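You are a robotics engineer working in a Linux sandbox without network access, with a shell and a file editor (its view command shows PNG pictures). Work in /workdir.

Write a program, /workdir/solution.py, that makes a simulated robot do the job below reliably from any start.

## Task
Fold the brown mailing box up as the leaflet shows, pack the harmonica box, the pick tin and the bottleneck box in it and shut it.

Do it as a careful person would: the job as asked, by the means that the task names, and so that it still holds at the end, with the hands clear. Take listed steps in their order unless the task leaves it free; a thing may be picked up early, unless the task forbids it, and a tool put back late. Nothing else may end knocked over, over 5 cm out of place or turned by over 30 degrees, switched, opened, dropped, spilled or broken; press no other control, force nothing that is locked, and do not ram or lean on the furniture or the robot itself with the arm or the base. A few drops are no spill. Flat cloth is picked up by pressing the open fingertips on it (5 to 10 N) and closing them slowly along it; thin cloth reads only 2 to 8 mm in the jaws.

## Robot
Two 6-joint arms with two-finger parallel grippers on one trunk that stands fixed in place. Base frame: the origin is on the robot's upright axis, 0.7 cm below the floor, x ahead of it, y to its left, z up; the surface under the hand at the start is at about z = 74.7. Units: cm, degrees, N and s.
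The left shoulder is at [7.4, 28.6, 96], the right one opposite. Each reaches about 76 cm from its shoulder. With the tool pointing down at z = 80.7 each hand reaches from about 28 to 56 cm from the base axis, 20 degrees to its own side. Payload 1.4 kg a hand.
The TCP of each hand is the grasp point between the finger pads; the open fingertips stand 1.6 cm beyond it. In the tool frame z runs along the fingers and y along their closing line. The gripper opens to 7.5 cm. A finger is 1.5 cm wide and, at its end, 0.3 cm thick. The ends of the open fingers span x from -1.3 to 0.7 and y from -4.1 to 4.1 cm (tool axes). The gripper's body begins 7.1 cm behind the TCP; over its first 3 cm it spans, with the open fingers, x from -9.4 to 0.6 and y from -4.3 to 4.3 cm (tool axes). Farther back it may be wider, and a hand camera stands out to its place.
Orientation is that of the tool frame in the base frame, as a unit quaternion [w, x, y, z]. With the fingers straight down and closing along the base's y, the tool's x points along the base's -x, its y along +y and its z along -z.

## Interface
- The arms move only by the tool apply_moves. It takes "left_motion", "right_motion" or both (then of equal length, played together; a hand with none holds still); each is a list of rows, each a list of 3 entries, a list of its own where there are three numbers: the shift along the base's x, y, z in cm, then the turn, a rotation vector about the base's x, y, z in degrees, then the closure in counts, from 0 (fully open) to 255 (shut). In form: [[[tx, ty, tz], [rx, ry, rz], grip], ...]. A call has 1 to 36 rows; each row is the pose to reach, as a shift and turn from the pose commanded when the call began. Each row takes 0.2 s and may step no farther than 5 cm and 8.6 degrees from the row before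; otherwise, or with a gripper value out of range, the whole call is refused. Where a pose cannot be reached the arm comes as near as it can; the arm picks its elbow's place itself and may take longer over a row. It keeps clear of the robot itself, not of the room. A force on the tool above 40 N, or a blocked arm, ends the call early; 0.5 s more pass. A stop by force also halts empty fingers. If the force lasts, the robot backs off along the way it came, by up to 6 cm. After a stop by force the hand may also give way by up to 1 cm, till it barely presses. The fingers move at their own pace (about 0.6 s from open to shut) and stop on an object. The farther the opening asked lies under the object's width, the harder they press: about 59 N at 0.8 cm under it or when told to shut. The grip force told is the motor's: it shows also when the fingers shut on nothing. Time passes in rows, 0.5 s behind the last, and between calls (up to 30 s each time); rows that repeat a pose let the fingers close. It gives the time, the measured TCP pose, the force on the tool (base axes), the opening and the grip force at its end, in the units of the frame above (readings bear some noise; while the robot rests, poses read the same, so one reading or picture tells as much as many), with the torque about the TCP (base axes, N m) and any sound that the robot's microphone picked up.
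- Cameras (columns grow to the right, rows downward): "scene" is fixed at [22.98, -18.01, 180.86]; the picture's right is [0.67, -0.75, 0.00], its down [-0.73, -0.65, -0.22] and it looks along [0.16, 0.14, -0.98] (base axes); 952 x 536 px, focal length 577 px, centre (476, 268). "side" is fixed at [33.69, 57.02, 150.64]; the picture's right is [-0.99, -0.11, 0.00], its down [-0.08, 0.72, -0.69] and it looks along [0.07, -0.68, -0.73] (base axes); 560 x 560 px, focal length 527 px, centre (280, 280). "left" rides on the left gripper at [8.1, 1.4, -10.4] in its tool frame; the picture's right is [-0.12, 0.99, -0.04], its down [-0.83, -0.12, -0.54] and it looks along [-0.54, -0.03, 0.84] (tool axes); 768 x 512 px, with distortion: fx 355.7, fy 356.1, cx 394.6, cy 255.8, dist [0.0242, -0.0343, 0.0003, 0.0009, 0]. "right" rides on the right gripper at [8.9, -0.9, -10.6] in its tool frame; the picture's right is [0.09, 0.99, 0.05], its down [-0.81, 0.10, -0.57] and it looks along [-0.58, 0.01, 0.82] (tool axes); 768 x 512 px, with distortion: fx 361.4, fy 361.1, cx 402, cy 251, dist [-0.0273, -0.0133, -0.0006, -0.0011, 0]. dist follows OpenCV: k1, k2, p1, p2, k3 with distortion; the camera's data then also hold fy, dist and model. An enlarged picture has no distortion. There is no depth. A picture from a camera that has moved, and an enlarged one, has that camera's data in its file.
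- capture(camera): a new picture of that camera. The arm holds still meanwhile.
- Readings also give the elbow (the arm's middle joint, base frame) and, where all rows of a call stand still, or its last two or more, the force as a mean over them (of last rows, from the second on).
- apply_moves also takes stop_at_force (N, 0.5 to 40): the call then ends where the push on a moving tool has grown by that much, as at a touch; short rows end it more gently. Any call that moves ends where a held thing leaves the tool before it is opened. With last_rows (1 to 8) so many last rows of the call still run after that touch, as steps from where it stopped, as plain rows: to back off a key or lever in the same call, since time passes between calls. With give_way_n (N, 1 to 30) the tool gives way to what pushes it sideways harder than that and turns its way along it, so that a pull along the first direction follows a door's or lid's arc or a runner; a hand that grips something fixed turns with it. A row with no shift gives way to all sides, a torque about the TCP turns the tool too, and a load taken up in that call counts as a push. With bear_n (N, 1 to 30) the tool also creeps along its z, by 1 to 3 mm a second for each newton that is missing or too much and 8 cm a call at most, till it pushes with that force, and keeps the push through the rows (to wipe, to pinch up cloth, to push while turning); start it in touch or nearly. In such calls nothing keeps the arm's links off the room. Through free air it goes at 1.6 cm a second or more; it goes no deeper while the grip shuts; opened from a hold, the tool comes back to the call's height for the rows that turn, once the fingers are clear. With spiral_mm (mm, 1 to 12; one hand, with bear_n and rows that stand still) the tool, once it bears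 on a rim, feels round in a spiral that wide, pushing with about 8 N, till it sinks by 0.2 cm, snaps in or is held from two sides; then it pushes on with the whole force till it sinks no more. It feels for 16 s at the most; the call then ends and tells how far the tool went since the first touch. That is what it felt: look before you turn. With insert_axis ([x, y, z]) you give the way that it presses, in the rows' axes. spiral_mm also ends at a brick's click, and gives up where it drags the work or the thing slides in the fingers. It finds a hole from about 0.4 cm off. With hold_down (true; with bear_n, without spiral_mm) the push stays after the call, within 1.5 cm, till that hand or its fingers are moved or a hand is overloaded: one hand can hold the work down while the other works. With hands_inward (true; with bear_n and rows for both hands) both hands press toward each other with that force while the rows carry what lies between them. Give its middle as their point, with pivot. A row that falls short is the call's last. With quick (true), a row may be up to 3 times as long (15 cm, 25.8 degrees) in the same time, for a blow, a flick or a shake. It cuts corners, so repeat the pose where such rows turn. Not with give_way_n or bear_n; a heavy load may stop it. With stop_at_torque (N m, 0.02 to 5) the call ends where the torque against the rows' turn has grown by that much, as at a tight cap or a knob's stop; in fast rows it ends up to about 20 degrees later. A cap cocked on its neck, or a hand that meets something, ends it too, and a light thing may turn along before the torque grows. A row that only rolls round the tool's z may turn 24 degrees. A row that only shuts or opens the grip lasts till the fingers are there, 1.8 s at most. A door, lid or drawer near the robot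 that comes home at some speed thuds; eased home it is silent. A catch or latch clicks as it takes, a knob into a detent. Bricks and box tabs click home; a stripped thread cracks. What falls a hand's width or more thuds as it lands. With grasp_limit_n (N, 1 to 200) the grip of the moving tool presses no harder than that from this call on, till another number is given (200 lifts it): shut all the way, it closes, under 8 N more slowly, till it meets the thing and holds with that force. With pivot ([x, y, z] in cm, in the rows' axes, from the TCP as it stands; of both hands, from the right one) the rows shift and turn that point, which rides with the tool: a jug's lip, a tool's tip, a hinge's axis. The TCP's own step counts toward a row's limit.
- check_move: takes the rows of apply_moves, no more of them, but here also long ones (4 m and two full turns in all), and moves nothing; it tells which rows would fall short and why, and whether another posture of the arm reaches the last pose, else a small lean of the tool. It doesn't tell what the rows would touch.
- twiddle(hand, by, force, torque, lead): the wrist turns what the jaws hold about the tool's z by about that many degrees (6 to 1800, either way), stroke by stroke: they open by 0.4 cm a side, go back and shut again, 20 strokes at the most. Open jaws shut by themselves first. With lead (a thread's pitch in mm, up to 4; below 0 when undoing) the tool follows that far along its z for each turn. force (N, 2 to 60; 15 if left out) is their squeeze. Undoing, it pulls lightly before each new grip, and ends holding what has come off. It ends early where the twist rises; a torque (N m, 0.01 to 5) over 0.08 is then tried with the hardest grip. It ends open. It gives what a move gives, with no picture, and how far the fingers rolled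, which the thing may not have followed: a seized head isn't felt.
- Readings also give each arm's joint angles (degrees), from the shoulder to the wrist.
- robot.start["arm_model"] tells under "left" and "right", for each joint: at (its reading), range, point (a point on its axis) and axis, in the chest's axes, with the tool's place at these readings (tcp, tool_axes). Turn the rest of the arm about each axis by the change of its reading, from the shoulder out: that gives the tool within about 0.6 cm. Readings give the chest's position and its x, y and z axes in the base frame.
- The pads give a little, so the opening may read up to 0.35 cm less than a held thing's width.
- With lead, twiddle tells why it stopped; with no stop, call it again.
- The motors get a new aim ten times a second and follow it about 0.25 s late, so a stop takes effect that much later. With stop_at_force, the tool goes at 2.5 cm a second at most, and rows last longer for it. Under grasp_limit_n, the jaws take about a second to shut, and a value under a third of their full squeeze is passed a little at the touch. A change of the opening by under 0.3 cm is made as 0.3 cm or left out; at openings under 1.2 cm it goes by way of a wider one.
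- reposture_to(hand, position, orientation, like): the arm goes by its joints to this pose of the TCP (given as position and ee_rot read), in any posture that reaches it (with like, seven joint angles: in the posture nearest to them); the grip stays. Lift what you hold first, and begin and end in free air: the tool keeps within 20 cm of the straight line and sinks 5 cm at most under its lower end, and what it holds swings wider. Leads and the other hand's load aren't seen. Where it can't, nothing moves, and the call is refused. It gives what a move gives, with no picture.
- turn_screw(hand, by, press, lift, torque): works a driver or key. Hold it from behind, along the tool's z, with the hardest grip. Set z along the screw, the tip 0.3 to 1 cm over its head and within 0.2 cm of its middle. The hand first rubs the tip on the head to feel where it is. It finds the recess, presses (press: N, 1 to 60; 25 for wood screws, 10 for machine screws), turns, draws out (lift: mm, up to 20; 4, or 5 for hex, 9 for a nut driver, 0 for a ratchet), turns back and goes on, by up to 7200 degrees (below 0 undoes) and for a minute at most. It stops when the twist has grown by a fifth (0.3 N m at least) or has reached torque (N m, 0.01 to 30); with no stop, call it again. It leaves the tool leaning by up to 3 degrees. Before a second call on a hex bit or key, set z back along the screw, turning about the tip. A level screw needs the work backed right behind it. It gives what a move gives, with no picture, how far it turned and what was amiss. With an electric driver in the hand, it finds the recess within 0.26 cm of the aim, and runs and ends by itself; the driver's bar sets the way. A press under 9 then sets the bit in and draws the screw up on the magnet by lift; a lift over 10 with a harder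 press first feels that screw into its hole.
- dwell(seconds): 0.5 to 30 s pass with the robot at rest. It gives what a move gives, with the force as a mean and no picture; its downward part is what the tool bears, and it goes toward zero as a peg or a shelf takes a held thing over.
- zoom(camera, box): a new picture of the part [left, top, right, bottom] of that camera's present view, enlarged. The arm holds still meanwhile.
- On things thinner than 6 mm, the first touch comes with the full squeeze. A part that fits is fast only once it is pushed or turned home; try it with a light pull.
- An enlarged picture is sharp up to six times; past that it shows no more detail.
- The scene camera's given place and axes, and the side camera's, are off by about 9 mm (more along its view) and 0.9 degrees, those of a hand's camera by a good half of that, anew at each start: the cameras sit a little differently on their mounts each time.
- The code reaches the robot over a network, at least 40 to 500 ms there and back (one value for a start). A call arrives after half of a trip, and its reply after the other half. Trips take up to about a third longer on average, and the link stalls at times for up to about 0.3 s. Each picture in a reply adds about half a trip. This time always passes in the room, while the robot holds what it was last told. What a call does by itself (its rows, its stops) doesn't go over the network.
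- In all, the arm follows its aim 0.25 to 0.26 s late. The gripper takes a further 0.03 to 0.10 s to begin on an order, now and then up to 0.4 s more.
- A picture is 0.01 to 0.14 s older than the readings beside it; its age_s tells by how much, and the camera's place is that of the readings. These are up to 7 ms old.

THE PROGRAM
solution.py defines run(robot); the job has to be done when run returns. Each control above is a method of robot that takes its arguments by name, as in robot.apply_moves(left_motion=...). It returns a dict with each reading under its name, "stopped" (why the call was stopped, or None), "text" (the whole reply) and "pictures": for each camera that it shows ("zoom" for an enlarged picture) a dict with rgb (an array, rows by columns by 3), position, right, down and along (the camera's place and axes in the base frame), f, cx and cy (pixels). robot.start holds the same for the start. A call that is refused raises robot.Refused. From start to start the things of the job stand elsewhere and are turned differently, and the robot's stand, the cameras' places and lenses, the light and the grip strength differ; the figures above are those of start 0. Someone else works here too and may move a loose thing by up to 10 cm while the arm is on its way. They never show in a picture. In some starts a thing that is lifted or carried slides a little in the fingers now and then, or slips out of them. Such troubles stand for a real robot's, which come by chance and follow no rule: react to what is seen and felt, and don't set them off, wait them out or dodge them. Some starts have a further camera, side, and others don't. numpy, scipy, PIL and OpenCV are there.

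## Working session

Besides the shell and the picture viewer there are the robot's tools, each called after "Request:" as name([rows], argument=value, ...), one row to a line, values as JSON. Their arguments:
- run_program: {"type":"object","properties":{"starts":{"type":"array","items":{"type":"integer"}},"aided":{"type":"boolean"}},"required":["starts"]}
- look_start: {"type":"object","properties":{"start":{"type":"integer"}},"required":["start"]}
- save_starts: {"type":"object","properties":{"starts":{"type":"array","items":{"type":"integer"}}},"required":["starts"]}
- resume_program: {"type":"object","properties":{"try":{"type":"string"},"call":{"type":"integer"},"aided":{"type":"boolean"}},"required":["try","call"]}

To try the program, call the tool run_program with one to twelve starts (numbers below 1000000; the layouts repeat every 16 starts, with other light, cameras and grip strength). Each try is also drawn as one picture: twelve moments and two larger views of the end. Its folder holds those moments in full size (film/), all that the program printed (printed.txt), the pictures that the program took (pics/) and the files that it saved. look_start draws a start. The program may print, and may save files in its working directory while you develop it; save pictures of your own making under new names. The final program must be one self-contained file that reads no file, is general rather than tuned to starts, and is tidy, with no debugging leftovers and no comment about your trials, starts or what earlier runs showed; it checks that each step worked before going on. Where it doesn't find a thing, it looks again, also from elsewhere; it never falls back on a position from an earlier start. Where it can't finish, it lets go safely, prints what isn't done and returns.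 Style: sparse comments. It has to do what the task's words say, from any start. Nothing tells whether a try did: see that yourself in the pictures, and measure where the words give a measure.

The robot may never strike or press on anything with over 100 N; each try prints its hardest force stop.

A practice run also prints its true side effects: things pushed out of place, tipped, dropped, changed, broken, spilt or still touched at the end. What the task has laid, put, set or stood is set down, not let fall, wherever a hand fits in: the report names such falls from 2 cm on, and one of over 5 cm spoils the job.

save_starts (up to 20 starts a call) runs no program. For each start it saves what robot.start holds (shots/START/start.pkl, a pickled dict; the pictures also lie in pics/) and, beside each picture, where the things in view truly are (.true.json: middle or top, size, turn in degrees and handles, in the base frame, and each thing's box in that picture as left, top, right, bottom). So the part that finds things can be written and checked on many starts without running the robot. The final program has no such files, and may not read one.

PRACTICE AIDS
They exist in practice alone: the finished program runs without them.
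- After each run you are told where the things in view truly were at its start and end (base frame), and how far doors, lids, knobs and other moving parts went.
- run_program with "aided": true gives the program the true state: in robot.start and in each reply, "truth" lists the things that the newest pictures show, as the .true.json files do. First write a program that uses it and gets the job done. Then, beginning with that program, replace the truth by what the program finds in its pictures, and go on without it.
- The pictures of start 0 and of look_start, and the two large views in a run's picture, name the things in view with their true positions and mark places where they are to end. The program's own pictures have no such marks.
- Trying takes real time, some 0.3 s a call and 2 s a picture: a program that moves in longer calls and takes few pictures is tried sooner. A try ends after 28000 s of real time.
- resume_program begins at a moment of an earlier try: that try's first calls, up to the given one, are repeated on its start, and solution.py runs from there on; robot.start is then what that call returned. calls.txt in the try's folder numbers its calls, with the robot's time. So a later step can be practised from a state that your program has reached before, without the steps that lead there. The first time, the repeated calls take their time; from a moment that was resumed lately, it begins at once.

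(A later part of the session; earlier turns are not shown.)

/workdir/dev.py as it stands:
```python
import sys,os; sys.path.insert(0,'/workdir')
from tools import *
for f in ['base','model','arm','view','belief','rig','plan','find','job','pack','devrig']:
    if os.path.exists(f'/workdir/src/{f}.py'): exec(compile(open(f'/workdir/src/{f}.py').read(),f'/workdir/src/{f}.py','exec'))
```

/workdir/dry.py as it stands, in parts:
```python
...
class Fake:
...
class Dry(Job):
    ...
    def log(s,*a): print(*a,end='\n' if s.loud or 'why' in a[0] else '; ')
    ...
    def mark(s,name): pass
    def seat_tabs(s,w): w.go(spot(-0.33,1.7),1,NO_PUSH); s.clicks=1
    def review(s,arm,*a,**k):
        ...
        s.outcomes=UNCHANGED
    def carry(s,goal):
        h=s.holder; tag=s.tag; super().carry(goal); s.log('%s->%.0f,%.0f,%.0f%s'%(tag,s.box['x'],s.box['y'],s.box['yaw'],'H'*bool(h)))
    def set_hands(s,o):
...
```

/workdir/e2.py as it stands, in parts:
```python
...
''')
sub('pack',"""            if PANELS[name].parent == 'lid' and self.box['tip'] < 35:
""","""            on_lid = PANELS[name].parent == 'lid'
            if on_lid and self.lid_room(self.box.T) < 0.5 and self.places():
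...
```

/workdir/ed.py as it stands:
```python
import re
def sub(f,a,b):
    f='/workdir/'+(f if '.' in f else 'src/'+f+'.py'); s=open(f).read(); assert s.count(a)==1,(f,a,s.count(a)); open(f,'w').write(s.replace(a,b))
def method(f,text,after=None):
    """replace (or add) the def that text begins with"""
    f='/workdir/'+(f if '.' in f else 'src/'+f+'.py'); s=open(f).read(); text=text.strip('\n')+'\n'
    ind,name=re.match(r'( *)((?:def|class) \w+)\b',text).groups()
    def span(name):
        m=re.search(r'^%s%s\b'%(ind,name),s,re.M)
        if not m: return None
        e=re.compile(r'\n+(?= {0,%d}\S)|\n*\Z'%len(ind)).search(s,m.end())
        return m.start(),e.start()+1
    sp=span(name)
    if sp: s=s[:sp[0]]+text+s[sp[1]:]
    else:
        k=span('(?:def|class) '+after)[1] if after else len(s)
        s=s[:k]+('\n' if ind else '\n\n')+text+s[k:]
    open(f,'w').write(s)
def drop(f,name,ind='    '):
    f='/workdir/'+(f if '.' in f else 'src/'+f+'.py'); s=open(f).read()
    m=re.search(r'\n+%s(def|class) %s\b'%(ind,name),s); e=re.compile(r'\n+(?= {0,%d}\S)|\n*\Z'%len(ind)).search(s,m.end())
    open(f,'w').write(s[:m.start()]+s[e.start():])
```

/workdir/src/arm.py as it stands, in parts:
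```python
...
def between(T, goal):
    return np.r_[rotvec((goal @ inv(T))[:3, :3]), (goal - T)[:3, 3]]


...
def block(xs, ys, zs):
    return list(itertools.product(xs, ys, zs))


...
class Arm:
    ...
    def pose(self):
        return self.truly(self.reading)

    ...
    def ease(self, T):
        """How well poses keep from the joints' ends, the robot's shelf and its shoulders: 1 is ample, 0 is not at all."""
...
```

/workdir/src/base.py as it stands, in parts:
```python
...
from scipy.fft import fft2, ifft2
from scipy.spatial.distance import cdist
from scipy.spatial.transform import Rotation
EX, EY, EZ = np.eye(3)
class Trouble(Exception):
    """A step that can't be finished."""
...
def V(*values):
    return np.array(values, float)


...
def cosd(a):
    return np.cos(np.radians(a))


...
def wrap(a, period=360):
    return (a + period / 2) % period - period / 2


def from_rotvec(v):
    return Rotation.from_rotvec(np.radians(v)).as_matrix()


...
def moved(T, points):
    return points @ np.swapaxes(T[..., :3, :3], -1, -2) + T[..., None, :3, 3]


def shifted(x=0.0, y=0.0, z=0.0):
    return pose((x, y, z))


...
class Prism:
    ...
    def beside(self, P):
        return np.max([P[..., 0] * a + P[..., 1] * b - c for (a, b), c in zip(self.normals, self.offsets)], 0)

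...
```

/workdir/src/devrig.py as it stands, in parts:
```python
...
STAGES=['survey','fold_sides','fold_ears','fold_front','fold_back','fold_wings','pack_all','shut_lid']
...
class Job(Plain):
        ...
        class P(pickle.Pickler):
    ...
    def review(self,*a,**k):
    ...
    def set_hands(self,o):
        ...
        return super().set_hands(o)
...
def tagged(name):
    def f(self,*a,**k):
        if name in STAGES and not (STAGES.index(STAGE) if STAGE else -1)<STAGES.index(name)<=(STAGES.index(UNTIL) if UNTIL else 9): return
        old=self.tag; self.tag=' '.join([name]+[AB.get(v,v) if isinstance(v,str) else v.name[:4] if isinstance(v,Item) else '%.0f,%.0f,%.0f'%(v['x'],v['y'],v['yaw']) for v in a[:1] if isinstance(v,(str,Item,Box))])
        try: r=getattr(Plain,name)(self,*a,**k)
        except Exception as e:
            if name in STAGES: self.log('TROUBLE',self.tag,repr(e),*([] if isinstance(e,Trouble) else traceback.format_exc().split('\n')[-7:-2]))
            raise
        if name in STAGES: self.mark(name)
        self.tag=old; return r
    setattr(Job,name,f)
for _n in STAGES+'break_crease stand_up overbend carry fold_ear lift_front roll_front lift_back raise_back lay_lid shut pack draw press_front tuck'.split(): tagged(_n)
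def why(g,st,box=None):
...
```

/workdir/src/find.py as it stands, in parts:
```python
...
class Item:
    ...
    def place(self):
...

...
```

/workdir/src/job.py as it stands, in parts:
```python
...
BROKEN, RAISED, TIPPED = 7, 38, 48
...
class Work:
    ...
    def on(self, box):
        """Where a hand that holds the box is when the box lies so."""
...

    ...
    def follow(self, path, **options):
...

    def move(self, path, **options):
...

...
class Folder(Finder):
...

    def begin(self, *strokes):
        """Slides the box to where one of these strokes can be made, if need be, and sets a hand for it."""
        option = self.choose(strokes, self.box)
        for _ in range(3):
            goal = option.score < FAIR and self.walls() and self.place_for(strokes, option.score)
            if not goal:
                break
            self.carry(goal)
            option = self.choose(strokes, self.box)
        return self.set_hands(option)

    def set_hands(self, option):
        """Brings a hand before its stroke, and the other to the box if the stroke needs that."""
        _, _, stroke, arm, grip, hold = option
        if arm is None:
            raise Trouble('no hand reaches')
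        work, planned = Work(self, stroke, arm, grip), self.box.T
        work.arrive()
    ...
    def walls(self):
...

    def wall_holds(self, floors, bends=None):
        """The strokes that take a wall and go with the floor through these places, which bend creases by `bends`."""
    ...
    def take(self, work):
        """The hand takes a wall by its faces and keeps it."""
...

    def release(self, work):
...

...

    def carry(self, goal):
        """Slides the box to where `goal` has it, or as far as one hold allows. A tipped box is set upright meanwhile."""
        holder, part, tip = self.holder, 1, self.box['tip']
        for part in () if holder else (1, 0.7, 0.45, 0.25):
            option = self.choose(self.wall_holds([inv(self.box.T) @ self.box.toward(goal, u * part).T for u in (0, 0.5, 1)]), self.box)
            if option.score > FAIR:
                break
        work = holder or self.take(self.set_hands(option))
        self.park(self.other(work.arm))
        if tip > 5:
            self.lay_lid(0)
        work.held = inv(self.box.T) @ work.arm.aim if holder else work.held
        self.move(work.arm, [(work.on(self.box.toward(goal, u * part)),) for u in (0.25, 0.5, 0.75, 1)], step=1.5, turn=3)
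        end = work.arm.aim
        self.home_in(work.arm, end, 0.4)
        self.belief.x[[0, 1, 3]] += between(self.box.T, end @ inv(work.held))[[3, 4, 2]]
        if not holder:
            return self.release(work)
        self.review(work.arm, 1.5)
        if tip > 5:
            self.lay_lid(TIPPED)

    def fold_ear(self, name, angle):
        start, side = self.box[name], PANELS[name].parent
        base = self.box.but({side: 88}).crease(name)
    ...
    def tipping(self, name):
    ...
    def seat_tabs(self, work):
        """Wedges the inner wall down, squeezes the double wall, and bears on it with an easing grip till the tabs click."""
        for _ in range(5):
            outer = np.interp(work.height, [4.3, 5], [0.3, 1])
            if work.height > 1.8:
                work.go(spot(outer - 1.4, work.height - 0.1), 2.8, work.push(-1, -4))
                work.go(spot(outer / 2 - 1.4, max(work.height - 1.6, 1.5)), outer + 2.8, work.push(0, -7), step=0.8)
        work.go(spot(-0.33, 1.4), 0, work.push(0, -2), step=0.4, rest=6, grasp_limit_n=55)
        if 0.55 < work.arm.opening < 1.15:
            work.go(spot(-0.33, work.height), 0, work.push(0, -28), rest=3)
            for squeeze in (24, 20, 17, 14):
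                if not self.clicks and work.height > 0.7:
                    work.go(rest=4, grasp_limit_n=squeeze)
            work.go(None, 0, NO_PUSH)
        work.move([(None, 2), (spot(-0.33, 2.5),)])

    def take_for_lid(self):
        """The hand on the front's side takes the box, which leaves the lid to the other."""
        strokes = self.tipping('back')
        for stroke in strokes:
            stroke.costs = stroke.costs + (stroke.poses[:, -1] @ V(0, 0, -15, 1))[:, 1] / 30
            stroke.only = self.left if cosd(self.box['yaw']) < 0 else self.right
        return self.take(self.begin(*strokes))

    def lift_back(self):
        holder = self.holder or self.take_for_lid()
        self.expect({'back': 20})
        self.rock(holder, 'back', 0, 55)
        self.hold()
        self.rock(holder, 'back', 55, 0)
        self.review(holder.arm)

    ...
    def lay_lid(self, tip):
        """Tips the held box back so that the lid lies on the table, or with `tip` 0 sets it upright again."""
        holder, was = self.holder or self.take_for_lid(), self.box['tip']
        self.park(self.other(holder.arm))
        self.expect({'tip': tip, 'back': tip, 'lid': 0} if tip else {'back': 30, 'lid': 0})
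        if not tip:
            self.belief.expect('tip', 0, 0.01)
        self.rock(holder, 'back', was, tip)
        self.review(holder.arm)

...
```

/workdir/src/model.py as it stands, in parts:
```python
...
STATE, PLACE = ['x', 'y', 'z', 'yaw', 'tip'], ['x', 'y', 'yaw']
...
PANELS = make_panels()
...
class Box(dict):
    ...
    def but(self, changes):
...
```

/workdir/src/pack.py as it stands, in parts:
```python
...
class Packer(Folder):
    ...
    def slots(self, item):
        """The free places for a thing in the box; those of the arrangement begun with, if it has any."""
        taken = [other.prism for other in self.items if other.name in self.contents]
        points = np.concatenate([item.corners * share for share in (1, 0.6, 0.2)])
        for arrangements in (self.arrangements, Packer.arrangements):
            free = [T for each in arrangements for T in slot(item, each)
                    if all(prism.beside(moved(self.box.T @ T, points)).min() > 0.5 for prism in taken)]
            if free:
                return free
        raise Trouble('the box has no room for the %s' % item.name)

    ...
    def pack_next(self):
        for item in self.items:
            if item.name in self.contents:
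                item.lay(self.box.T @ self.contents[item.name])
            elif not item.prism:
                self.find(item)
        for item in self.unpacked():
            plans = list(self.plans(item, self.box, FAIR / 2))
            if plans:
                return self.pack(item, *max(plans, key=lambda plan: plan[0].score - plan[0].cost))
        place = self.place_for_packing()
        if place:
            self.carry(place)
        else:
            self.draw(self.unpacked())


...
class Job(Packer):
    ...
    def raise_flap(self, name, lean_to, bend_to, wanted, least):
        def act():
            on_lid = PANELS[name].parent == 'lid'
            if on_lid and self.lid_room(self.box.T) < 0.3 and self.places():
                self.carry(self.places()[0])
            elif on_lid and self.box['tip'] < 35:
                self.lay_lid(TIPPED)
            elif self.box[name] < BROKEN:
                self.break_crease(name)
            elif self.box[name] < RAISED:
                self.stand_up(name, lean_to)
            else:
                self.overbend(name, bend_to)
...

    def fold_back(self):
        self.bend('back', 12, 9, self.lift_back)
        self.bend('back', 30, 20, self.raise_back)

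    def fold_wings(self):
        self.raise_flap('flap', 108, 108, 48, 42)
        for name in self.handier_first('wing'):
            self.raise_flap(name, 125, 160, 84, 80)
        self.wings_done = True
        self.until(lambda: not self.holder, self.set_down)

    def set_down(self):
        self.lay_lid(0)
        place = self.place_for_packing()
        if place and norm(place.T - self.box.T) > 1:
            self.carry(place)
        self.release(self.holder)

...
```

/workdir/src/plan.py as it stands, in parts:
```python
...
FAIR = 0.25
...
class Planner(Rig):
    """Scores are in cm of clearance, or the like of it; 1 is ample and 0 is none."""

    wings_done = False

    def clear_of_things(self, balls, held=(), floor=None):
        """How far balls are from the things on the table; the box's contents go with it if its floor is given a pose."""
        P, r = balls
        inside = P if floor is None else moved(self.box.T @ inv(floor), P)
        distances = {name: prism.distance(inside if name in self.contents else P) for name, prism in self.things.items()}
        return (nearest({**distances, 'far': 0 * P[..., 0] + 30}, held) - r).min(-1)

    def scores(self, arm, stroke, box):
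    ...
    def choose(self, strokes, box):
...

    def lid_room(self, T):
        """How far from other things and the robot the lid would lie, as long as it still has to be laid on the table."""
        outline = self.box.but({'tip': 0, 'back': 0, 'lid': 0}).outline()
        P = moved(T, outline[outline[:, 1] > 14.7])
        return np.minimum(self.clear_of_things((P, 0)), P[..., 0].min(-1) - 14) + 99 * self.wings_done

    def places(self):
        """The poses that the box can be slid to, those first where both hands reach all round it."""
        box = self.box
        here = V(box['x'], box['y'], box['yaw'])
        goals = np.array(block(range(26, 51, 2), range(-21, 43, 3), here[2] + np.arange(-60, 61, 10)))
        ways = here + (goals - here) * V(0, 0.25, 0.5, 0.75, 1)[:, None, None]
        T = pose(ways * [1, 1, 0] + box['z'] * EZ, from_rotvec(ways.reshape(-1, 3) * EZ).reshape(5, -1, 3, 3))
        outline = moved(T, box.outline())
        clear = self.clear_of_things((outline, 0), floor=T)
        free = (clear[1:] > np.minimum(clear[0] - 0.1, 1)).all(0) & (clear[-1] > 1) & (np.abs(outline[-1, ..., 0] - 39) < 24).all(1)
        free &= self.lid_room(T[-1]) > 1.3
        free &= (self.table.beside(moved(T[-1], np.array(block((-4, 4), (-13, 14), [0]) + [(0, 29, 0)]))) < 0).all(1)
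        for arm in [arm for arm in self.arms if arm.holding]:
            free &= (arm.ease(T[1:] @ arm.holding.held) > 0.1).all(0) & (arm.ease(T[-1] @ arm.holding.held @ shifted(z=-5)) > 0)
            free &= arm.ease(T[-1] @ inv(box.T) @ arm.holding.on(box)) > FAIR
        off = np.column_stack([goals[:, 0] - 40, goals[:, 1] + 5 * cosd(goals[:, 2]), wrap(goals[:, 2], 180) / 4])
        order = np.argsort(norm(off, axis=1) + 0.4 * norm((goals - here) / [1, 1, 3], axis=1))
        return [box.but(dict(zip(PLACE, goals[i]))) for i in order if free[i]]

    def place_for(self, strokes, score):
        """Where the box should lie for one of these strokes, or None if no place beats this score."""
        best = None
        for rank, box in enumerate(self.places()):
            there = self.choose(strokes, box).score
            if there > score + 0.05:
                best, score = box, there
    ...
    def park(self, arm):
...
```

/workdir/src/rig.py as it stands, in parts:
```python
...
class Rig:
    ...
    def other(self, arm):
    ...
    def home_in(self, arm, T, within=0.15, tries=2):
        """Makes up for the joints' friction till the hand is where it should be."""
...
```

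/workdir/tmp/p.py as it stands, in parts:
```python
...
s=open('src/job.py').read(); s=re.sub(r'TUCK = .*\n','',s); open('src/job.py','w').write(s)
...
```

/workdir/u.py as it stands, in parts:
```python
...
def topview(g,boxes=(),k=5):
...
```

```bash
cd /workdir && cat > e6.py <<'E'
from ed import *
sub('base',"from scipy.spatial.distance import cdist","from scipy.sparse.csgraph import dijkstra\nfrom scipy.spatial import KDTree\nfrom scipy.spatial.distance import cdist")
method('plan','''
    def places(self):
        """The poses that the box can be slid to, each with its way there; those first where both hands reach all round it."""
        box = self.box
        here, step = V(*(box[key] for key in PLACE)), V(2, 3, 10)
        low, high = np.int32((V((25, -22, here[2] - 205), (51, 43, here[2] + 205)) - here) / step)
        cells = np.array(sorted(block(*map(range, np.minimum(low, 0), np.maximum(high, 0) + 1)), key=any))
        goals = here + cells * step
        T = pose(goals * [1, 1, 0] + box['z'] * EZ, from_rotvec(goals * EZ))
        outline = moved(T, box.but({'tip': 0, 'back': box['back'] - box['tip'] / 3}).outline())
        support = self.table.beside(moved(T, np.array(block((-4, 4), (-13, 14), [0]) + [(0, 29, 0)]))).max(1)
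        limits = [self.clear_of_things((outline, 0), floor=T) - 1, outline[..., 0].min(1) - 15, -support]
        good = self.lid_room(T) > 1.3
        for arm in [arm for arm in self.arms if arm.holding]:
            limits += [arm.ease(T @ arm.holding.held) - 0.1]
            good &= (arm.ease(T @ arm.holding.held @ shifted(z=-5)) > 0) & (arm.ease(T @ inv(box.T) @ arm.holding.on(box)) > FAIR)
        free = np.all([limit > min(limit[0] - 0.1, 0) for limit in limits], 0)
        goals, good, tree = goals[free], (good & (np.min(limits, 0) > 0))[free], KDTree(cells[free])
        lengths, before = dijkstra(tree.sparse_distance_matrix(tree, 1.8, output_type='coo_matrix'), indices=0, return_predecessors=True)
        boxes = [box.but(dict(zip(PLACE, goal))) for goal in goals]
        for i in np.argsort(lengths):
            boxes[i].way = boxes[before[i]].way + [boxes[i]] if before[i] >= 0 else []
        off = np.column_stack([goals[:, 0] - 40, goals[:, 1] + 5 * cosd(goals[:, 2]), wrap(goals[:, 2], 180) / 4])
        return [boxes[i] for i in np.argsort(norm(off, axis=1) + 1.2 * lengths) if good[i] and lengths[i] < np.inf]
''')
sub('plan',"self.clear_of_things((P, 0)), P","self.clear_of_things((P[..., ::2, :], 0)), P")
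drop('model','toward')
method('job','''
    def carry(self, goal):
        """Slides the box on its way to `goal`, as far as one hold allows. A tipped box is set upright meanwhile."""
        holder, way, tip = self.holder, goal.way, self.box['tip']
        while not holder:
            option = self.choose(self.wall_holds([inv(self.box.T) @ box.T for box in [self.box] + way[::-3]]), self.box)
            if option.score > FAIR or len(way) < 2:
                break
            way = way[:len(way) * 3 // 4]
        work = holder or self.take(self.set_hands(option))
        self.park(self.other(work.arm))
        if tip > 5:
            self.lay_lid(0)
        work.held = inv(self.box.T) @ work.arm.aim if holder else work.held
        self.move(work.arm, [(work.on(box.but({'tip': 0})),) for box in way], step=1.6, turn=3.5)
        end = work.arm.aim
        self.home_in(work.arm, end, 0.4)
        self.belief.x[[0, 1, 3]] += between(self.box.T, end @ inv(work.held))[[3, 4, 2]]
        if not holder:
            return self.release(work)
        self.review(work.arm, 1.5)
        if tip > 5:
            self.lay_lid(TIPPED)
''')
sub('job',"""        for _ in range(3):
            goal = option.score""","""        for _ in range(5):
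            goal = option.score""")
sub('pack',"if place and norm(place.T - self.box.T) > 1:","if place and place.way:")
sub('pack',".min() > 0.5 for prism in taken",".min() > 0.2 for prism in taken")
E
./py e6.py; ./dd 3 11 103 111 203 215 303 311 315 403 411 301 401 415 | cut -c1-330
```

```text
== 3: at 27,21,-179; overbend S-->29,12,-179; LOW bc S+ 0.00; TROUBLE bc S+ Trouble('no hand reaches'); t=63 cpu=3
== 11: at 25,19,-179; overbend S-->35,4,-179; bc S+->37,7,-199; BE+->33,1,-169; lift_back->37,4,-189; raise_back->35,10,-189H; overbend W-->39,7,-189H; bc W+->35,1,-169H; overbend W+->37,10,-179H; end->37,7,-179H; harm l t30 0.17; pick l t30 0.69; bott l t30 0.97; t=634 cpu=22
== 103: at 27,17,-183; overbend S-->41,26,-213; FE-->25,23,-173; BE+->45,26,-223; BE-->49,41,-213; lift_front->41,26,-213; LOW roll_front 0.00; TROUBLE roll_front Trouble('no hand reaches'); t=328 cpu=12
== 111: at 26,21,-187; overbend S-->34,6,-187; bc S+->38,6,-197; BE+->42,21,-207; bc W+->44,30,-197H; end->38,6,-197H; harm l t32 0.35; pick l t30 0.69; bott r t20 1.00; t=633 cpu=18
== 203: at 24,14,-172; overbend S-->30,8,-182; LOW bc S+ 0.00; TROUBLE bc S+ Trouble('no hand reaches'); t=63 cpu=3
== 215: at 25,15,186; overbend S-->33,6,186; bc S+->35,21,166; BE+->33,3,196; roll_front->33,6,176; lift_back->31,9,176; raise_back->33,12,186H; bc W+->33,9,196H; end->35,6,196H; harm l t32 0.78; pick l t30 0.89; bott l t41 0.78; t=600 cpu=20
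== 301: at 26,13,171; overbend S-->36,4,171; BE+->36,-2,181; raise_back->38,7,161H; bc W+->36,13,181H; LOW bc W+ 0.10; stand_up W+->36,-2,181H; end->38,4,171H; harm l t30 0.89; pick r t30 0.63; bott r t20 1.00; t=629 cpu=19
== 303: at 30,27,-186; overbend S-->36,24,-196; BE+->44,33,-216; roll_front->36,24,-196; overbend W-->38,33,-196H; bc W+->44,36,-206H; LOW bc W+ 0.15;    MISHAP bc W+ the right hand found no clear way; [0] bc W+: box 27.4 21.3 -179 ERR(+16.1 +14.7 -0.0 -27) S-=0(89) S+=0(89) FE-=-0(89) FE+=-0(89) BE-=0(90) F=-0(90) B=-0(48); LOW
== 311: at 28,23,-187; overbend S-->36,8,-187; bc S+->38,5,-197; BE+->40,8,-197; BE-->34,5,-177; lift_back->36,5,-187; raise_back->34,8,-187H; overbend W-->36,5,-177H; bc W+->34,2,-167H; LOW bc W+ 0.05; overbend W+->34,11,-177H; end->36,8,-187H; harm l t32 0.35; pick l t30 0.66; bott r t12 0.91; t=688 cpu=26
== 315: at 30,5,183; bc S+->38,5,163; BE+->38,5,173; bc W+->38,2,193H; overbend W+->38,5,183H; harm r t32 0.78; pick r t40 0.60; bott r t30 1.00; t=614 cpu=15
== 401: at 25,8,178; overbend S-->35,5,178; bc S+->37,2,168; BE+->41,5,158; BE-->35,5,178; bc W+->37,-4,188H; end->39,5,178H; harm l t30 0.89; pick r t30 0.63; bott r t20 0.65; t=643 cpu=19
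== 403: at 33,19,-187; bc S+->37,7,-197; BE+->43,19,-217; BE-->29,7,-177; bc FL->29,22,-177H; bc W+->31,4,-167H; end->35,4,-177H; harm r t23 1.00; pick r t30 0.69; bott l t30 1.00; t=635 cpu=17
== 411: at 31,29,-188; bc S+->39,14,-188; BE-->33,8,-168; lift_back->37,8,-178; raise_back->37,14,-188H; bc W+->35,14,-168H; end->37,14,-198H; harm l t32 0.35; pick l t40 0.60; bott r t30 0.94; t=599 cpu=18
== 415: at 29,13,182; bc S+->37,1,192; FE+->37,4,182; raise_back->37,10,182H; bc W+->35,22,192H; overbend W+->37,7,182H; harm l t40 0.68; pick l t40 0.62; bott r t32 0.80; t=614 cpu=17
```

```bash
cd /workdir && cat > t7.py <<'E'
from u import topview
from dry import *
ims=[]
for k in map(int,sys.argv[1:]):
    g=Dry(Fake(k)); print('==',k,end=' ')
    try:
        for n in STAGES[:6]: getattr(g,n)()
    except Trouble as e: pass
    P=g.places(); print(len(P),sorted({int(p['yaw']) for p in P}))
    im=topview(g,[g.box]+P[:1],4)
    for p in P: cv2.circle(im,(int((65-p['y'])*4),int((90-p['x'])*4)),1,(255,0,0),-1)
    ims.append(im)
while len(ims)%3: ims.append(ims[0]*0)
cv2.imwrite('/workdir/tmp/v.png',np.vstack([np.hstack(ims[i:i+3]) for i in range(0,len(ims),3)]))
E
./py t7.py 3 103 203 | cut -c1-500
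```

```text
cameras scene side; == 3 at 27,21,-179; overbend S-->29,12,-179; LOW break_crease S+ 0.00; TROUBLE break_crease S+ Trouble('no hand reaches'); 13 [-178]
cameras scene side; == 103 at 27,17,-183; overbend S-->41,26,-213; fold_ear FE-->25,23,-173; fold_ear BE+->45,26,-223; fold_ear BE-->49,41,-213; lift_front->41,26,-213; LOW roll_front 0.00; TROUBLE roll_front Trouble('no hand reaches'); 55 [-233, -223, -213, -203, -193, -183, -173]
cameras scene side; == 203 at 24,14,-172; overbend S-->30,8,-182; LOW break_crease S+ 0.00; TROUBLE break_crease S+ Trouble('no hand reaches'); 6 [-182]
```

View /workdir/tmp/v.png

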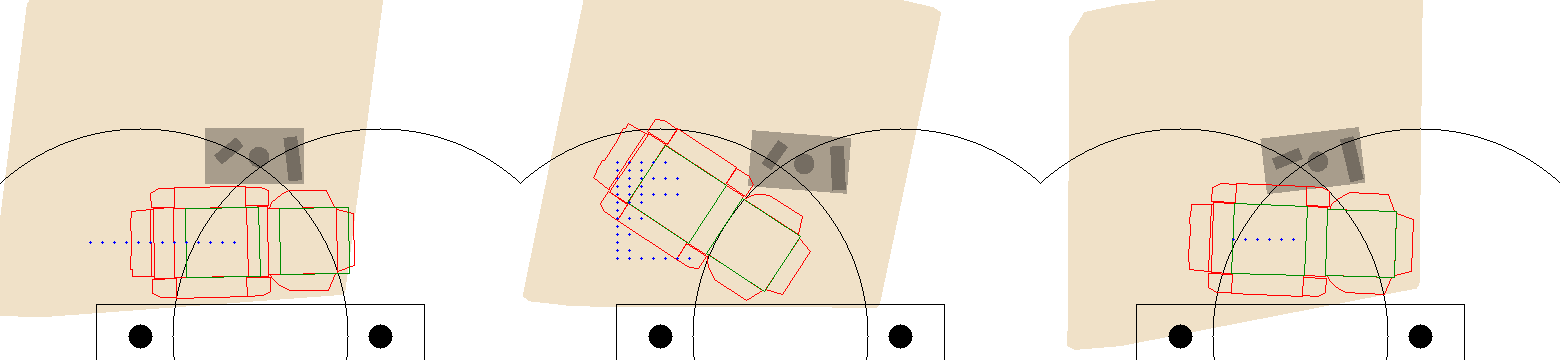

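```bash
cd /workdir && ls shots/3/pics shots/19/pics shots/11/pics | grep side.png; python3 - <<'E'
import cv2,glob,numpy as np
fs=[f for k in (3,19,11,27,1,17) for f in glob.glob(f'/workdir/shots/{k}/pics/*side.png')][:2]+glob.glob('/workdir/shots/3/pics/*scene.png')
print(fs); ims=[cv2.imread(f) for f in fs]; cv2.imwrite('/workdir/tmp/v.png',np.hstack([cv2.resize(i,None,fx=420/i.shape[0],fy=420/i.shape[0]) for i in ims]))
E
```

```text
000_side.png
000_side.png
000_side.png
['/workdir/shots/3/pics/000_side.png', '/workdir/shots/19/pics/000_side.png', '/workdir/shots/3/pics/000_scene.png']
```

View /workdir/tmp/v.png

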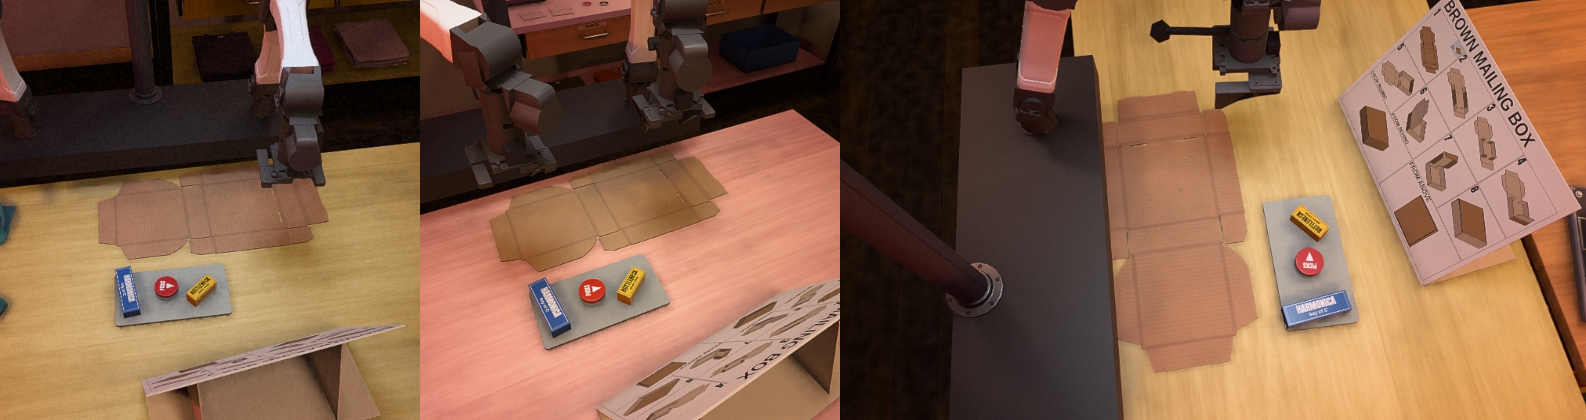

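```bash
cd /workdir && cat > e7.py <<'E'
from ed import *
sub('plan',"""        limits = [self.clear_of_things((outline, 0), floor=T) - 1, outline[..., 0].min(1) - 15, -support]
        good = self.lid_room(T) > 1.3
""","""        shelf = (outline[..., 0] + 7 * (outline[..., 2] < box['z'] + 2.5)).min(1) - 15
        limits = [self.clear_of_things((outline, 0), floor=T) - 0.3, shelf, 65 - outline[..., 0].max(1), -support]
        good = (limits[0] > 0.5) & (self.lid_room(T) > 1.3)
""")
sub('plan','''    wings_done = False
''','''    lid_spread = False
''')
method('plan','''
    def lid_room(self, T):
        """How far from other things and the robot's shelf the lid would lie, while it is raised and laid on the table."""
        outline = self.box.but({'tip': 0, 'back': 0, 'lid': 0}).outline()
        P = moved(T, outline[outline[:, 1] > 14.7])
        return np.minimum(self.clear_of_things((P, 0)), P[..., 0].min(-1) - 14) if self.lid_spread else np.inf
''')
sub('pack',"""            on_lid = PANELS[name].parent == 'lid'
            if on_lid and self.lid_room(self.box.T) < 0.3 and self.places():
                self.carry(self.places()[0])
            elif on_lid and self.box['tip'] < 35:
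""","""            if PANELS[name].parent == 'lid' and self.box['tip'] < 35:
""")
sub('pack',"        self.wings_done = True\n","        self.lid_spread = False\n")
sub('pack',"""    def fold_back(self):
""","""    def fold_back(self):
        self.lid_spread = True
""")
sub('job',"""            goal = option.score < FAIR and self.walls() and self.place_for(strokes, option.score)
""","""            score = option.score * (self.lid_room(self.box.T) > 0.3)
            goal = score < FAIR and self.walls() and self.place_for(strokes, score)
""")
E
./py e7.py; ./dd 3 11 103 111 203 215 303 311 503 603 403 703 803 903 | cut -c1-330
```

```text
== 3: at 27,21,-179; overbend S-->31,9,-189; bc S+->33,15,-199; BE+->41,30,-209; roll_front->33,9,-189; bc FL->29,18,-179H; bc W-->33,12,-189H; overbend W-->27,3,-159H; LOW bc W+ 0.05; LOW stand_up W+ 0.16; end->33,6,-179H; harm r t10 0.91; pick l t30 0.76; bott l t20 1.00; t=659 cpu=18
== 11: at 25,19,-179; overbend S-->35,4,-179; bc S+->39,4,-189; raise_back->35,10,-189H; overbend W-->39,7,-189H; bc W+->35,1,-169H; LOW bc W+ 0.23; overbend W+->41,16,-189H; end->39,7,-189H; harm l t30 0.17; pick l t30 0.69; bott l t30 1.00; t=619 cpu=20
== 103: at 27,17,-183; overbend S-->33,8,-193; bc S+->33,11,-203; BE+->45,26,-223; BE-->29,2,-183; lift_back->25,23,-173; bc W-->25,29,-173H; overbend W-->27,29,-173H; LOW bc W+ 0.00; TROUBLE bc W+ Trouble('no hand reaches'); t=469 cpu=15
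== 111: at 26,21,-187; overbend S-->34,6,-187; bc S+->38,6,-197; BE+->42,18,-207; bc W+->44,30,-197H; end->38,6,-197H; harm l t32 0.35; pick l t30 0.69; bott r t20 1.00; t=622 cpu=15
== 203: at 24,14,-172; overbend S-->30,8,-182; bc S+->34,14,-212; BE+->44,26,-222; BE-->30,2,-182; lift_back->30,8,-182; overbend W-->28,-1,-162H; end->30,2,-162H; harm r t16 0.74; pick r t30 0.67; bott l t20 0.82; t=633 cpu=16
== 215: at 25,15,186; overbend S-->33,6,186; bc S+->37,0,196; FE+->33,9,166; BE+->33,6,196; roll_front->33,6,176; lift_back->31,9,176; raise_back->33,12,186H; bc W+->33,9,196H; end->35,6,196H; harm l t32 0.78; pick l t30 0.89; bott l t41 0.78; t=607 cpu=23
== 303: at 30,27,-186; overbend S-->32,12,-196; bc S+->34,15,-206; BE+->44,33,-216; roll_front->34,12,-196; lift_back->32,24,-186; LOW bc FL 0.00; TROUBLE bc FL Trouble('no hand reaches'); t=371 cpu=10
== 311: at 28,23,-187; overbend S-->36,8,-187; bc S+->38,5,-197; BE+->40,8,-197; BE-->34,5,-177; lift_back->36,5,-187; raise_back->34,8,-187H; overbend W-->36,5,-177H; bc W+->34,2,-167H; LOW bc W+ 0.05; overbend W+->34,11,-177H; end->36,8,-187H; harm l t32 0.35; pick l t30 0.66; bott r t12 0.91; t=688 cpu=26
== 403: at 33,19,-187; bc S+->37,7,-197; BE+->43,19,-207; bc W+->41,31,-187H; end->37,10,-197H; harm r t20 1.00; pick r t30 0.63; bott l t30 1.00; t=605 cpu=14
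== 503: at 27,25,-181; overbend S-->29,10,-181; bc S+->35,22,-201; BE+->45,34,-221; LOW BE+ 0.24; BE-->37,31,-201; LOW raise_back 0.00; LOW bc FL 0.00; TROUBLE bc FL Trouble('no hand reaches'); t=361 cpu=17
== 603: at 29,17,-186; bc S+->35,11,-196; BE+->43,23,-216; roll_front->35,11,-196; bc FL->39,20,-206H; overbend W-->37,23,-196H; bc W+->47,35,-206H; end->35,11,-196H; harm r t10 1.00; pick r t15 0.64; bott l t30 0.97; t=641 cpu=17
== 703: at 29,21,-180; bc S+->35,12,-200; BE+->41,27,-210; roll_front->35,9,-190; bc FL->35,15,-190H; overbend W-->35,6,-180H; LOW bc W+ 0.00; TROUBLE bc W+ Trouble('no hand reaches'); t=440 cpu=12
== 803: at 27,19,-178; bc S+->33,13,-208; BE+->41,28,-208; roll_front->33,7,-188; lift_back->33,13,-188; overbend W-->35,22,-188H; bc W+->47,40,-208H; LOW bc W+ 0.11; end->33,7,-188H; harm r t16 0.41; pick l t30 0.69; bott l t20 1.00; t=640 cpu=16
== 903: at 32,24,-188; bc S+->36,12,-198; BE+->42,24,-208; bc FL->36,21,-198H; overbend W-->36,27,-188H; bc W+->40,33,-188H; end->36,9,-188H; harm r t10 1.00; pick l t30 0.69; bott l t30 1.00; t=630 cpu=14
```

```bash
cd /workdir && cat > e8.py <<'E'
from ed import *
method('plan','''
    def place_for(self, rate, score):
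        """A place for the box that rates well, or None if none beats this score."""
        best = None
        for rank, box in enumerate(self.places()):
            there = rate(box)
            if there > score + 0.05:
                best, score = box, there
            if best and score > max(0.75 - rank / 400, 0.35):
                break
        return best
''')
method('job','''
    def begin(self, *strokes):
        """Slides the box to where one of these strokes can be made, if need be, and sets a hand for it."""
        def rate(box):
            return self.choose(strokes, box).score
        first_hold = self.holder
        for _ in range(4 * bool(self.walls())):
            score = rate(self.box) * (self.lid_room(self.box.T) > 0.3)
            goal = score < FAIR and self.place_for(rate, score)
            if goal:
                self.carry(goal.way)
            elif score < FAIR / 2 and first_hold and self.holder is first_hold:
                self.change_hold(strokes[0])
            else:
                break
        return self.set_hands(self.choose(strokes, self.box))
''')
method('job','''
    def carry(self, whole_way):
        """Slides the box through these places, in as many holds as it takes. A tipped box is set upright meanwhile."""
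        holder, way, tip = self.holder, whole_way, self.box['tip']
        while not holder:
            option = self.choose(self.wall_holds([inv(self.box.T) @ box.T for box in [self.box] + way[::-3]]), self.box)
            if option.score > FAIR or len(way) < 2:
                break
            way = way[:len(way) * 3 // 4]
        work = holder or self.take(self.set_hands(option))
        self.park(self.other(work.arm))
        if tip > 5:
            self.lay_lid(0)
        work.held = inv(self.box.T) @ work.arm.aim if holder else work.held
        work.follow([(box.T @ work.held,) for box in way], step=1.6, turn=3.5)
        end = work.arm.aim
        self.home_in(work.arm, end, 0.4)
        self.belief.x[[0, 1, 3]] += between(self.box.T, end @ inv(work.held))[[3, 4, 2]]
        if holder:
            self.review(work.arm, 1.5)
        else:
            self.release(work)
        if tip > 5:
            self.lay_lid(TIPPED)
        if len(way) < len(whole_way):
            self.carry(whole_way[len(way):])
''')
sub('job',"work.follow([(box.T @ work.held,) for box in way], step=1.6, turn=3.5)","self.move(work.arm, [(box.T @ work.held,) for box in way], step=1.6, turn=3.5)")
method('job','''
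    def lid_holds(self):
        """The hand on the front's side takes the box, which leaves the lid to the other."""
        strokes = self.tipping('back')
        for stroke in strokes:
            stroke.costs = stroke.costs + (stroke.poses[:, -1] @ V(0, 0, -15, 1))[:, 1] / 30
            stroke.only = self.left if cosd(self.box['yaw']) < 0 else self.right
        return strokes
''',after='seat_tabs')
method('job','''
    def take_for_lid(self):
        return self.holder or self.take(self.begin(*self.lid_holds()))
''')
method('job','''
    def change_hold(self, stroke):
        """Takes the box anew, where it suits a stroke of the other hand that the present hold can't bring it to."""
        def rate(box):
            score = self.scores(arm, stroke, was.but({key: box[key] for key in PLACE})).max()
            return score > 0 and min(score, self.choose(holds, box).score)
        was, arm = self.box, self.other(self.holder.arm)
        if was['tip'] > 5:
            self.lay_lid(0)
        self.release(self.holder)
        holds = self.lid_holds()
        goal = self.place_for(rate, 0)
        if goal and goal.way:
            self.carry(goal.way)
        self.take_for_lid()
        if was['tip'] > 5:
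            self.lay_lid(TIPPED)
''',after='take_for_lid')
sub('job',"holder = self.holder or self.take_for_lid()","holder = self.take_for_lid()")
sub('job',"holder, was = self.holder or self.take_for_lid(),","holder, was = self.take_for_lid(),")
sub('pack',"""        if place:
            self.carry(place)""","""        if place and place.way:
            self.carry(place.way)""")
sub('pack',"""place.way:
            self.carry(place)""","""place.way:
            self.carry(place.way)""")
sub('dry.py',"""    def carry(s,goal):
        h=s.holder; tag=s.tag; super().carry(goal)""","""    def change_hold(s,st): s.log('REGRIP'); super().change_hold(st)
    def carry(s,goal):
        h=s.holder; tag=s.tag; super().carry(goal)""")
sub('devrig',"for v in a[:1] if isinstance","for v in (a[0][-1:] if name=='carry' else a[:1]) if isinstance")
sub('devrig',"press_front tuck'","press_front tuck change_hold'")
E
./py e8.py; ./dd 3 103 303 503 703 803 311 1003 1103 1203 1303 1403 | cut -c1-400
```

```text
== 3: at 27,21,-179; overbend S-->31,9,-189; bc S+->33,15,-199; BE+->41,30,-209; roll_front->33,9,-189; bc FL->29,18,-179H; bc W-->33,12,-189H; overbend W-->27,3,-159H; REGRIP; carry 29,-9,11->29,-9,11; change_hold->29,-9,11; bc W+->33,-6,11H; overbend W+->27,-3,-19H; end->33,-3,1H; harm r t16 1.00; pick l t30 0.69; bott l t20 1.00; t=752 cpu=22
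== 103: at 27,17,-183; overbend S-->33,8,-193; bc S+->33,11,-203; BE+->45,26,-223; BE-->29,2,-183; lift_back->25,23,-173; bc W-->25,29,-173H; overbend W-->27,29,-173H; REGRIP; change_hold->43,32,-203; bc W+->45,38,-203H; end->33,14,-193H; harm r t10 1.00; pick l t30 0.63; bott l t20 1.00; t=694 cpu=25
== 303: at 30,27,-186; overbend S-->32,12,-196; bc S+->34,15,-206; BE+->44,33,-216; roll_front->34,12,-196; lift_back->32,24,-186; REGRIP; LOW bc FL 0.00; TROUBLE bc FL Trouble('no hand reaches'); t=385 cpu=14
== 311: at 28,23,-187; overbend S-->36,8,-187; bc S+->38,5,-197; BE+->40,8,-197; BE-->34,5,-177; lift_back->36,5,-187; raise_back->34,8,-187H; overbend W-->36,5,-177H; bc W+->34,2,-167H; REGRIP; change_hold->36,5,-177; LOW bc W+ 0.23; harm l t32 0.35; pick l t30 0.66; bott l t40 1.00; t=685 cpu=27
== 503: at 27,25,-181; overbend S-->29,10,-181; bc S+->35,22,-201; BE+->45,34,-221; LOW BE+ 0.24; BE-->37,31,-201; REGRIP; change_hold->29,10,-181; bc FL->29,25,-181H; overbend W-->31,25,-181H; REGRIP; LOW bc W+ 0.00; TROUBLE bc W+ Trouble('no hand reaches'); t=506 cpu=25
== 703: at 29,21,-180; bc S+->35,12,-200; BE+->41,27,-210; roll_front->35,9,-190; bc FL->35,15,-190H; overbend W-->35,6,-180H; REGRIP; change_hold->27,6,-160; end->35,6,-180H; harm r t10 0.88; pick r t30 0.63; bott l t30 0.97; t=644 cpu=18
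== 803: at 27,19,-178; bc S+->33,13,-208; BE+->41,28,-208; roll_front->33,7,-188; lift_back->33,13,-188; overbend W-->35,22,-188H; bc W+->47,40,-208H; REGRIP; carry 27,4,-158->27,4,-158; change_hold->27,4,-158; LOW bc W+ 0.24; end->33,4,-178H; harm r t10 0.91; pick l t30 0.74; bott l t20 1.00; t=670 cpu=19
== 1003: at 29,22,-186; overbend S-->33,13,-196; bc S+->33,13,-206; BE+->45,34,-216; roll_front->33,7,-196; lift_back->27,25,-176; REGRIP; LOW bc FL 0.00; TROUBLE bc FL Trouble('no hand reaches'); t=383 cpu=13
== 1103: at 31,23,-186; bc S+->35,14,-196; BE+->41,23,-206; bc FL->35,17,-196H; overbend W-->39,23,-196H; bc W+->43,38,-196H; end->35,8,-186H; harm r t10 1.00; pick l t30 0.69; bott l t16 0.85; t=627 cpu=13
== 1203: at 32,22,-190; bc S+->36,10,-200; BE+->42,22,-210; bc W+->44,34,-200H; end->36,7,-190H; harm r t10 1.00; pick r t30 0.63; bott l t30 0.97; t=609 cpu=12
== 1303: at 24,14,-175; overbend S-->30,8,-185; bc S+->34,14,-205; BE+->40,41,-195; roll_front->32,11,-195; carry 32,-1,-355->32,-1,-355; lift_back->32,-1,-355; REGRIP; carry 28,-1,-535->28,-1,-535; change_hold->28,-1,-535; carry 32,-4,-355->32,-4,-355; change_hold->32,-4,-355; LOW raise_back 0.00; TROUBLE raise_back Trouble('no hand reaches'); t=460 cpu=16
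== 1403: at 26,17,-182; overbend S-->32,11,-192; bc S+->34,14,-202; BE+->44,26,-222; BE-->28,2,-182; lift_back->44,26,-222; REGRIP; LOW bc FL 0.00; TROUBLE bc FL Trouble('no hand reaches'); t=382 cpu=15
```

```bash
cd /workdir && cat > t8.py <<'E'
from u import topview
from dry import *
class D(Dry):
    def change_hold(s,stroke):
        was,arm=s.box,s.other(s.holder.arm)
        if was['tip']>5: s.lay_lid(0)
        s.release(s.holder); holds=s.lid_holds(); P=s.places()
        A=np.array([(b['x'],b['y'],b['yaw'],s.scores(arm,stroke,was.but({k:b[k] for k in PLACE})).max(),s.choose(holds,b).score) for b in P])
        print('\n',len(P),'ranges',A.min(0),A.max(0)); print(A[np.argsort(-A[:,3])[:8]]); why(s,stroke,was); raise Trouble('x')
for k in map(int,sys.argv[1:]):
    g=D(Fake(k)); print('==',k,end=' ')
    try:
        for n in STAGES[:6]: getattr(g,n)()
    except Trouble as e: pass
E
./py t8.py 303 1003 | cut -c1-200
```

```text
cameras scene side; == 303 at 30,27,-186; overbend S-->32,12,-196; break_crease S+->34,15,-206; fold_ear BE+->44,33,-216; roll_front->34,12,-196; lift_back->32,24,-186; 
 937 ranges [  27.51   -3.04 -385.84  -30.2     0.  ] [49.51 41.96 14.16  0.84  1.  ]
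[[  31.51   23.96 -185.84    0.84    1.  ]
 [  27.51   29.96 -175.84    0.66    1.  ]
 [  31.51   26.96 -185.84    0.46    1.  ]
 [  35.51   26.96 -195.84    0.17    1.  ]
 [  27.51   32.96 -175.84    0.02    1.  ]
 [  31.51   29.96 -185.84   -0.01    1.  ]
 [  35.51   32.96 -195.84   -0.02    1.  ]
 [  39.51   26.96 -205.84   -0.16    1.  ]]
  why left x4 t7 ease [1.  0.9 1.1] room [3.3 1.7 1.2] things [4.1 3.2 1.9] q [-56.  62.  62.  53.  -8. -50.]
  why right x4 t0 ease [1.6 1.4 1.1] room [3.3 1.7 1.2] things [3.2 2.3 1.1] q [44. 60. 72. 74. 20. 55.]
TROUBLE break_crease FL Trouble('x'); cameras scene side; == 1003 at 29,22,-186; overbend S-->33,13,-196; break_crease S+->33,13,-206; fold_ear BE+->45,34,-216; roll_front->33,7,-196; lift_back->27,25
 961 ranges [  26.79   -7.99 -376.48  -27.92    0.  ] [50.79 40.01 23.52  1.    1.  ]
[[  26.79   25.01 -176.48    1.      1.  ]
 [  26.79   28.01 -176.48    0.54    1.  ]
 [  26.79   31.01 -176.48    0.32    1.  ]
 [  32.79   37.01 -186.48   -0.08    1.  ]
 [  48.79   31.01 -236.48   -0.09    1.  ]
 [  32.79   34.01 -186.48   -0.14    1.  ]
 [  42.79   28.01 -216.48   -0.2     1.  ]
 [  26.79   34.01 -176.48   -0.26    1.  ]]
  why left x4 t0 ease [1.  1.1 1.5] room [3.3 1.7 1.2] things [2.2 1.4 2.5] q [-51.  64.  56.  63.  -2. -55.]
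  why right x4 t0 ease [1.9 1.7 1.2] room [3.3 1.7 1.2] things [2.2 1.4 2.5] q [48. 61. 69. 73. 22. 49.]
TROUBLE break_crease FL Trouble('x'); 
```

```bash
cd /workdir; for s in 8 15 13; do echo == $s; grep -E '\] break_crease (FL|W)' runs/084_start$s/log.txt | cut -c1-110; done; a=$(grep -m1 -E '\] break_crease FL' runs/084_start8/log.txt | tr -d '[' | cut -d']' -f1); ./ll 084_start8 $((a-12)) $((a+32)) 200 | sed -E 's/\| L\[[^|]*\|/|/'
```

```text
== 8
[319] break_crease FL: ERR(-1.6 +0.5 +0.4 +1) FL=20
[343] break_crease W-: ERR(-1.6 +0.5 +0.4 +1) FL=55(50)
[355] break_crease W-: ERR(-1.6 +0.5 +0.4 +1) FL=55(50)
[366] break_crease W-: ERR(-1.6 +0.5 +0.3 +0) W-=14 FL=55(50)
[479] break_crease W+: ERR(-2.0 +0.4 +0.3 +1) W-=98(80)
[490] break_crease W+: ERR(-2.0 +0.6 +0.2 +1) W-=98(81)
[501] break_crease W+: ERR(-1.9 +0.6 +0.2 +1) W-=98(81) W+=4 FL=55(50)
[527] break_crease W+: ERR(-1.9 +0.5 +0.2 +1) W-=98(81) W+=18 FL=55(50)
== 15
[256] break_crease FL: ERR(-0.4 +0.5 +0.4 +1) FL=20
[278] break_crease W-: ERR(-0.4 +0.5 +0.3 +1) W-=18
[321] break_crease W+: W+=18
== 13
[276] break_crease FL: FL=18
[299] break_crease W-: W-=19
[345] break_crease W+: W+=20
[309]  | R[-2.1 33.4 2.1] F[4 1 3] w6.5
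[311]  | R[-2.0 33.4 2.0] F[-1 -1 1] w6.5
[312]  | R[-1.8 33.6 -0.2] F[-3 -0 22] w6.5
[313]  | R[-1.8 33.4 -0.2] F[-1 -2 20] w5.7
[314] FL=41 | R[-1.9 33.1 1.4] F[-1 2 21] w4.2
[315] FL=20 | R[-1.8 34.0 2.6] F[-1 3 1] w7.5
[316]  | R[-1.7 32.2 3.1] F[-3 -2 -2] w7.5
[320]  | R[0.1 32.9 3.9] F[-3 1 -3] w7.2
[322] FL=17 | R[0.2 33.3 -0.0] F[2 1 6] w4.1
[323] FL=68 | R[0.2 32.6 2.6] F[-1 3 15] w0.7
[324] FL=89 | R[0.2 31.4 3.0] F[-0 -0 7] w0.2
[325] FL=107 | R[0.3 30.4 3.0] F[2 1 3] w0.2
[326] FL=90 | R[0.2 31.4 3.1] F[-6 -0 0] w0.2
[327] FL=55 | R[0.3 32.6 2.9] F[-1 -0 0] w4.4
[328]  | R[0.2 32.6 2.9] F[-4 -1 -2] w4.4
[329]  | R[0.2 32.5 6.3] F[-0 0 -2] w4.4
[333]  | R[-10.3 28.7 2.0] F[-3 -0 0] w6.5
[335]  | R[-10.0 28.6 1.8] F[-1 0 1] w6.5
[336]  | R[-9.8 28.6 -0.1] F[2 -1 24] w6.4
[337]  | R[-9.9 28.8 -0.2] F[5 -2 24] w5.3
[338]  | R[-8.3 28.5 0.7] F[-4 -1 19] w3.3
[339]  | R[-10.0 28.6 2.3] F[-5 -1 -4] w7.5
[340]  | R[-8.4 29.2 2.9] F[-2 -0 -3] w7.5
[344]  | R[-10.2 22.3 2.0] F[-4 -1 -0] w6.6
[346]  | R[-9.9 22.5 1.7] F[-0 -0 0] w6.6
[347]  | R[-9.9 22.4 1.8] F[1 -0 -1] w6.6
[348]  | R[-9.4 22.9 -0.3] F[-2 -0 23] w6.6
[349]  | R[-9.5 22.8 -0.2] F[0 0 23] w6.2
[350]  | R[-7.4 22.6 0.7] F[-5 -3 15] w3.3
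[351]  | R[-9.2 22.7 2.2] F[-3 -1 -4] w7.5
```

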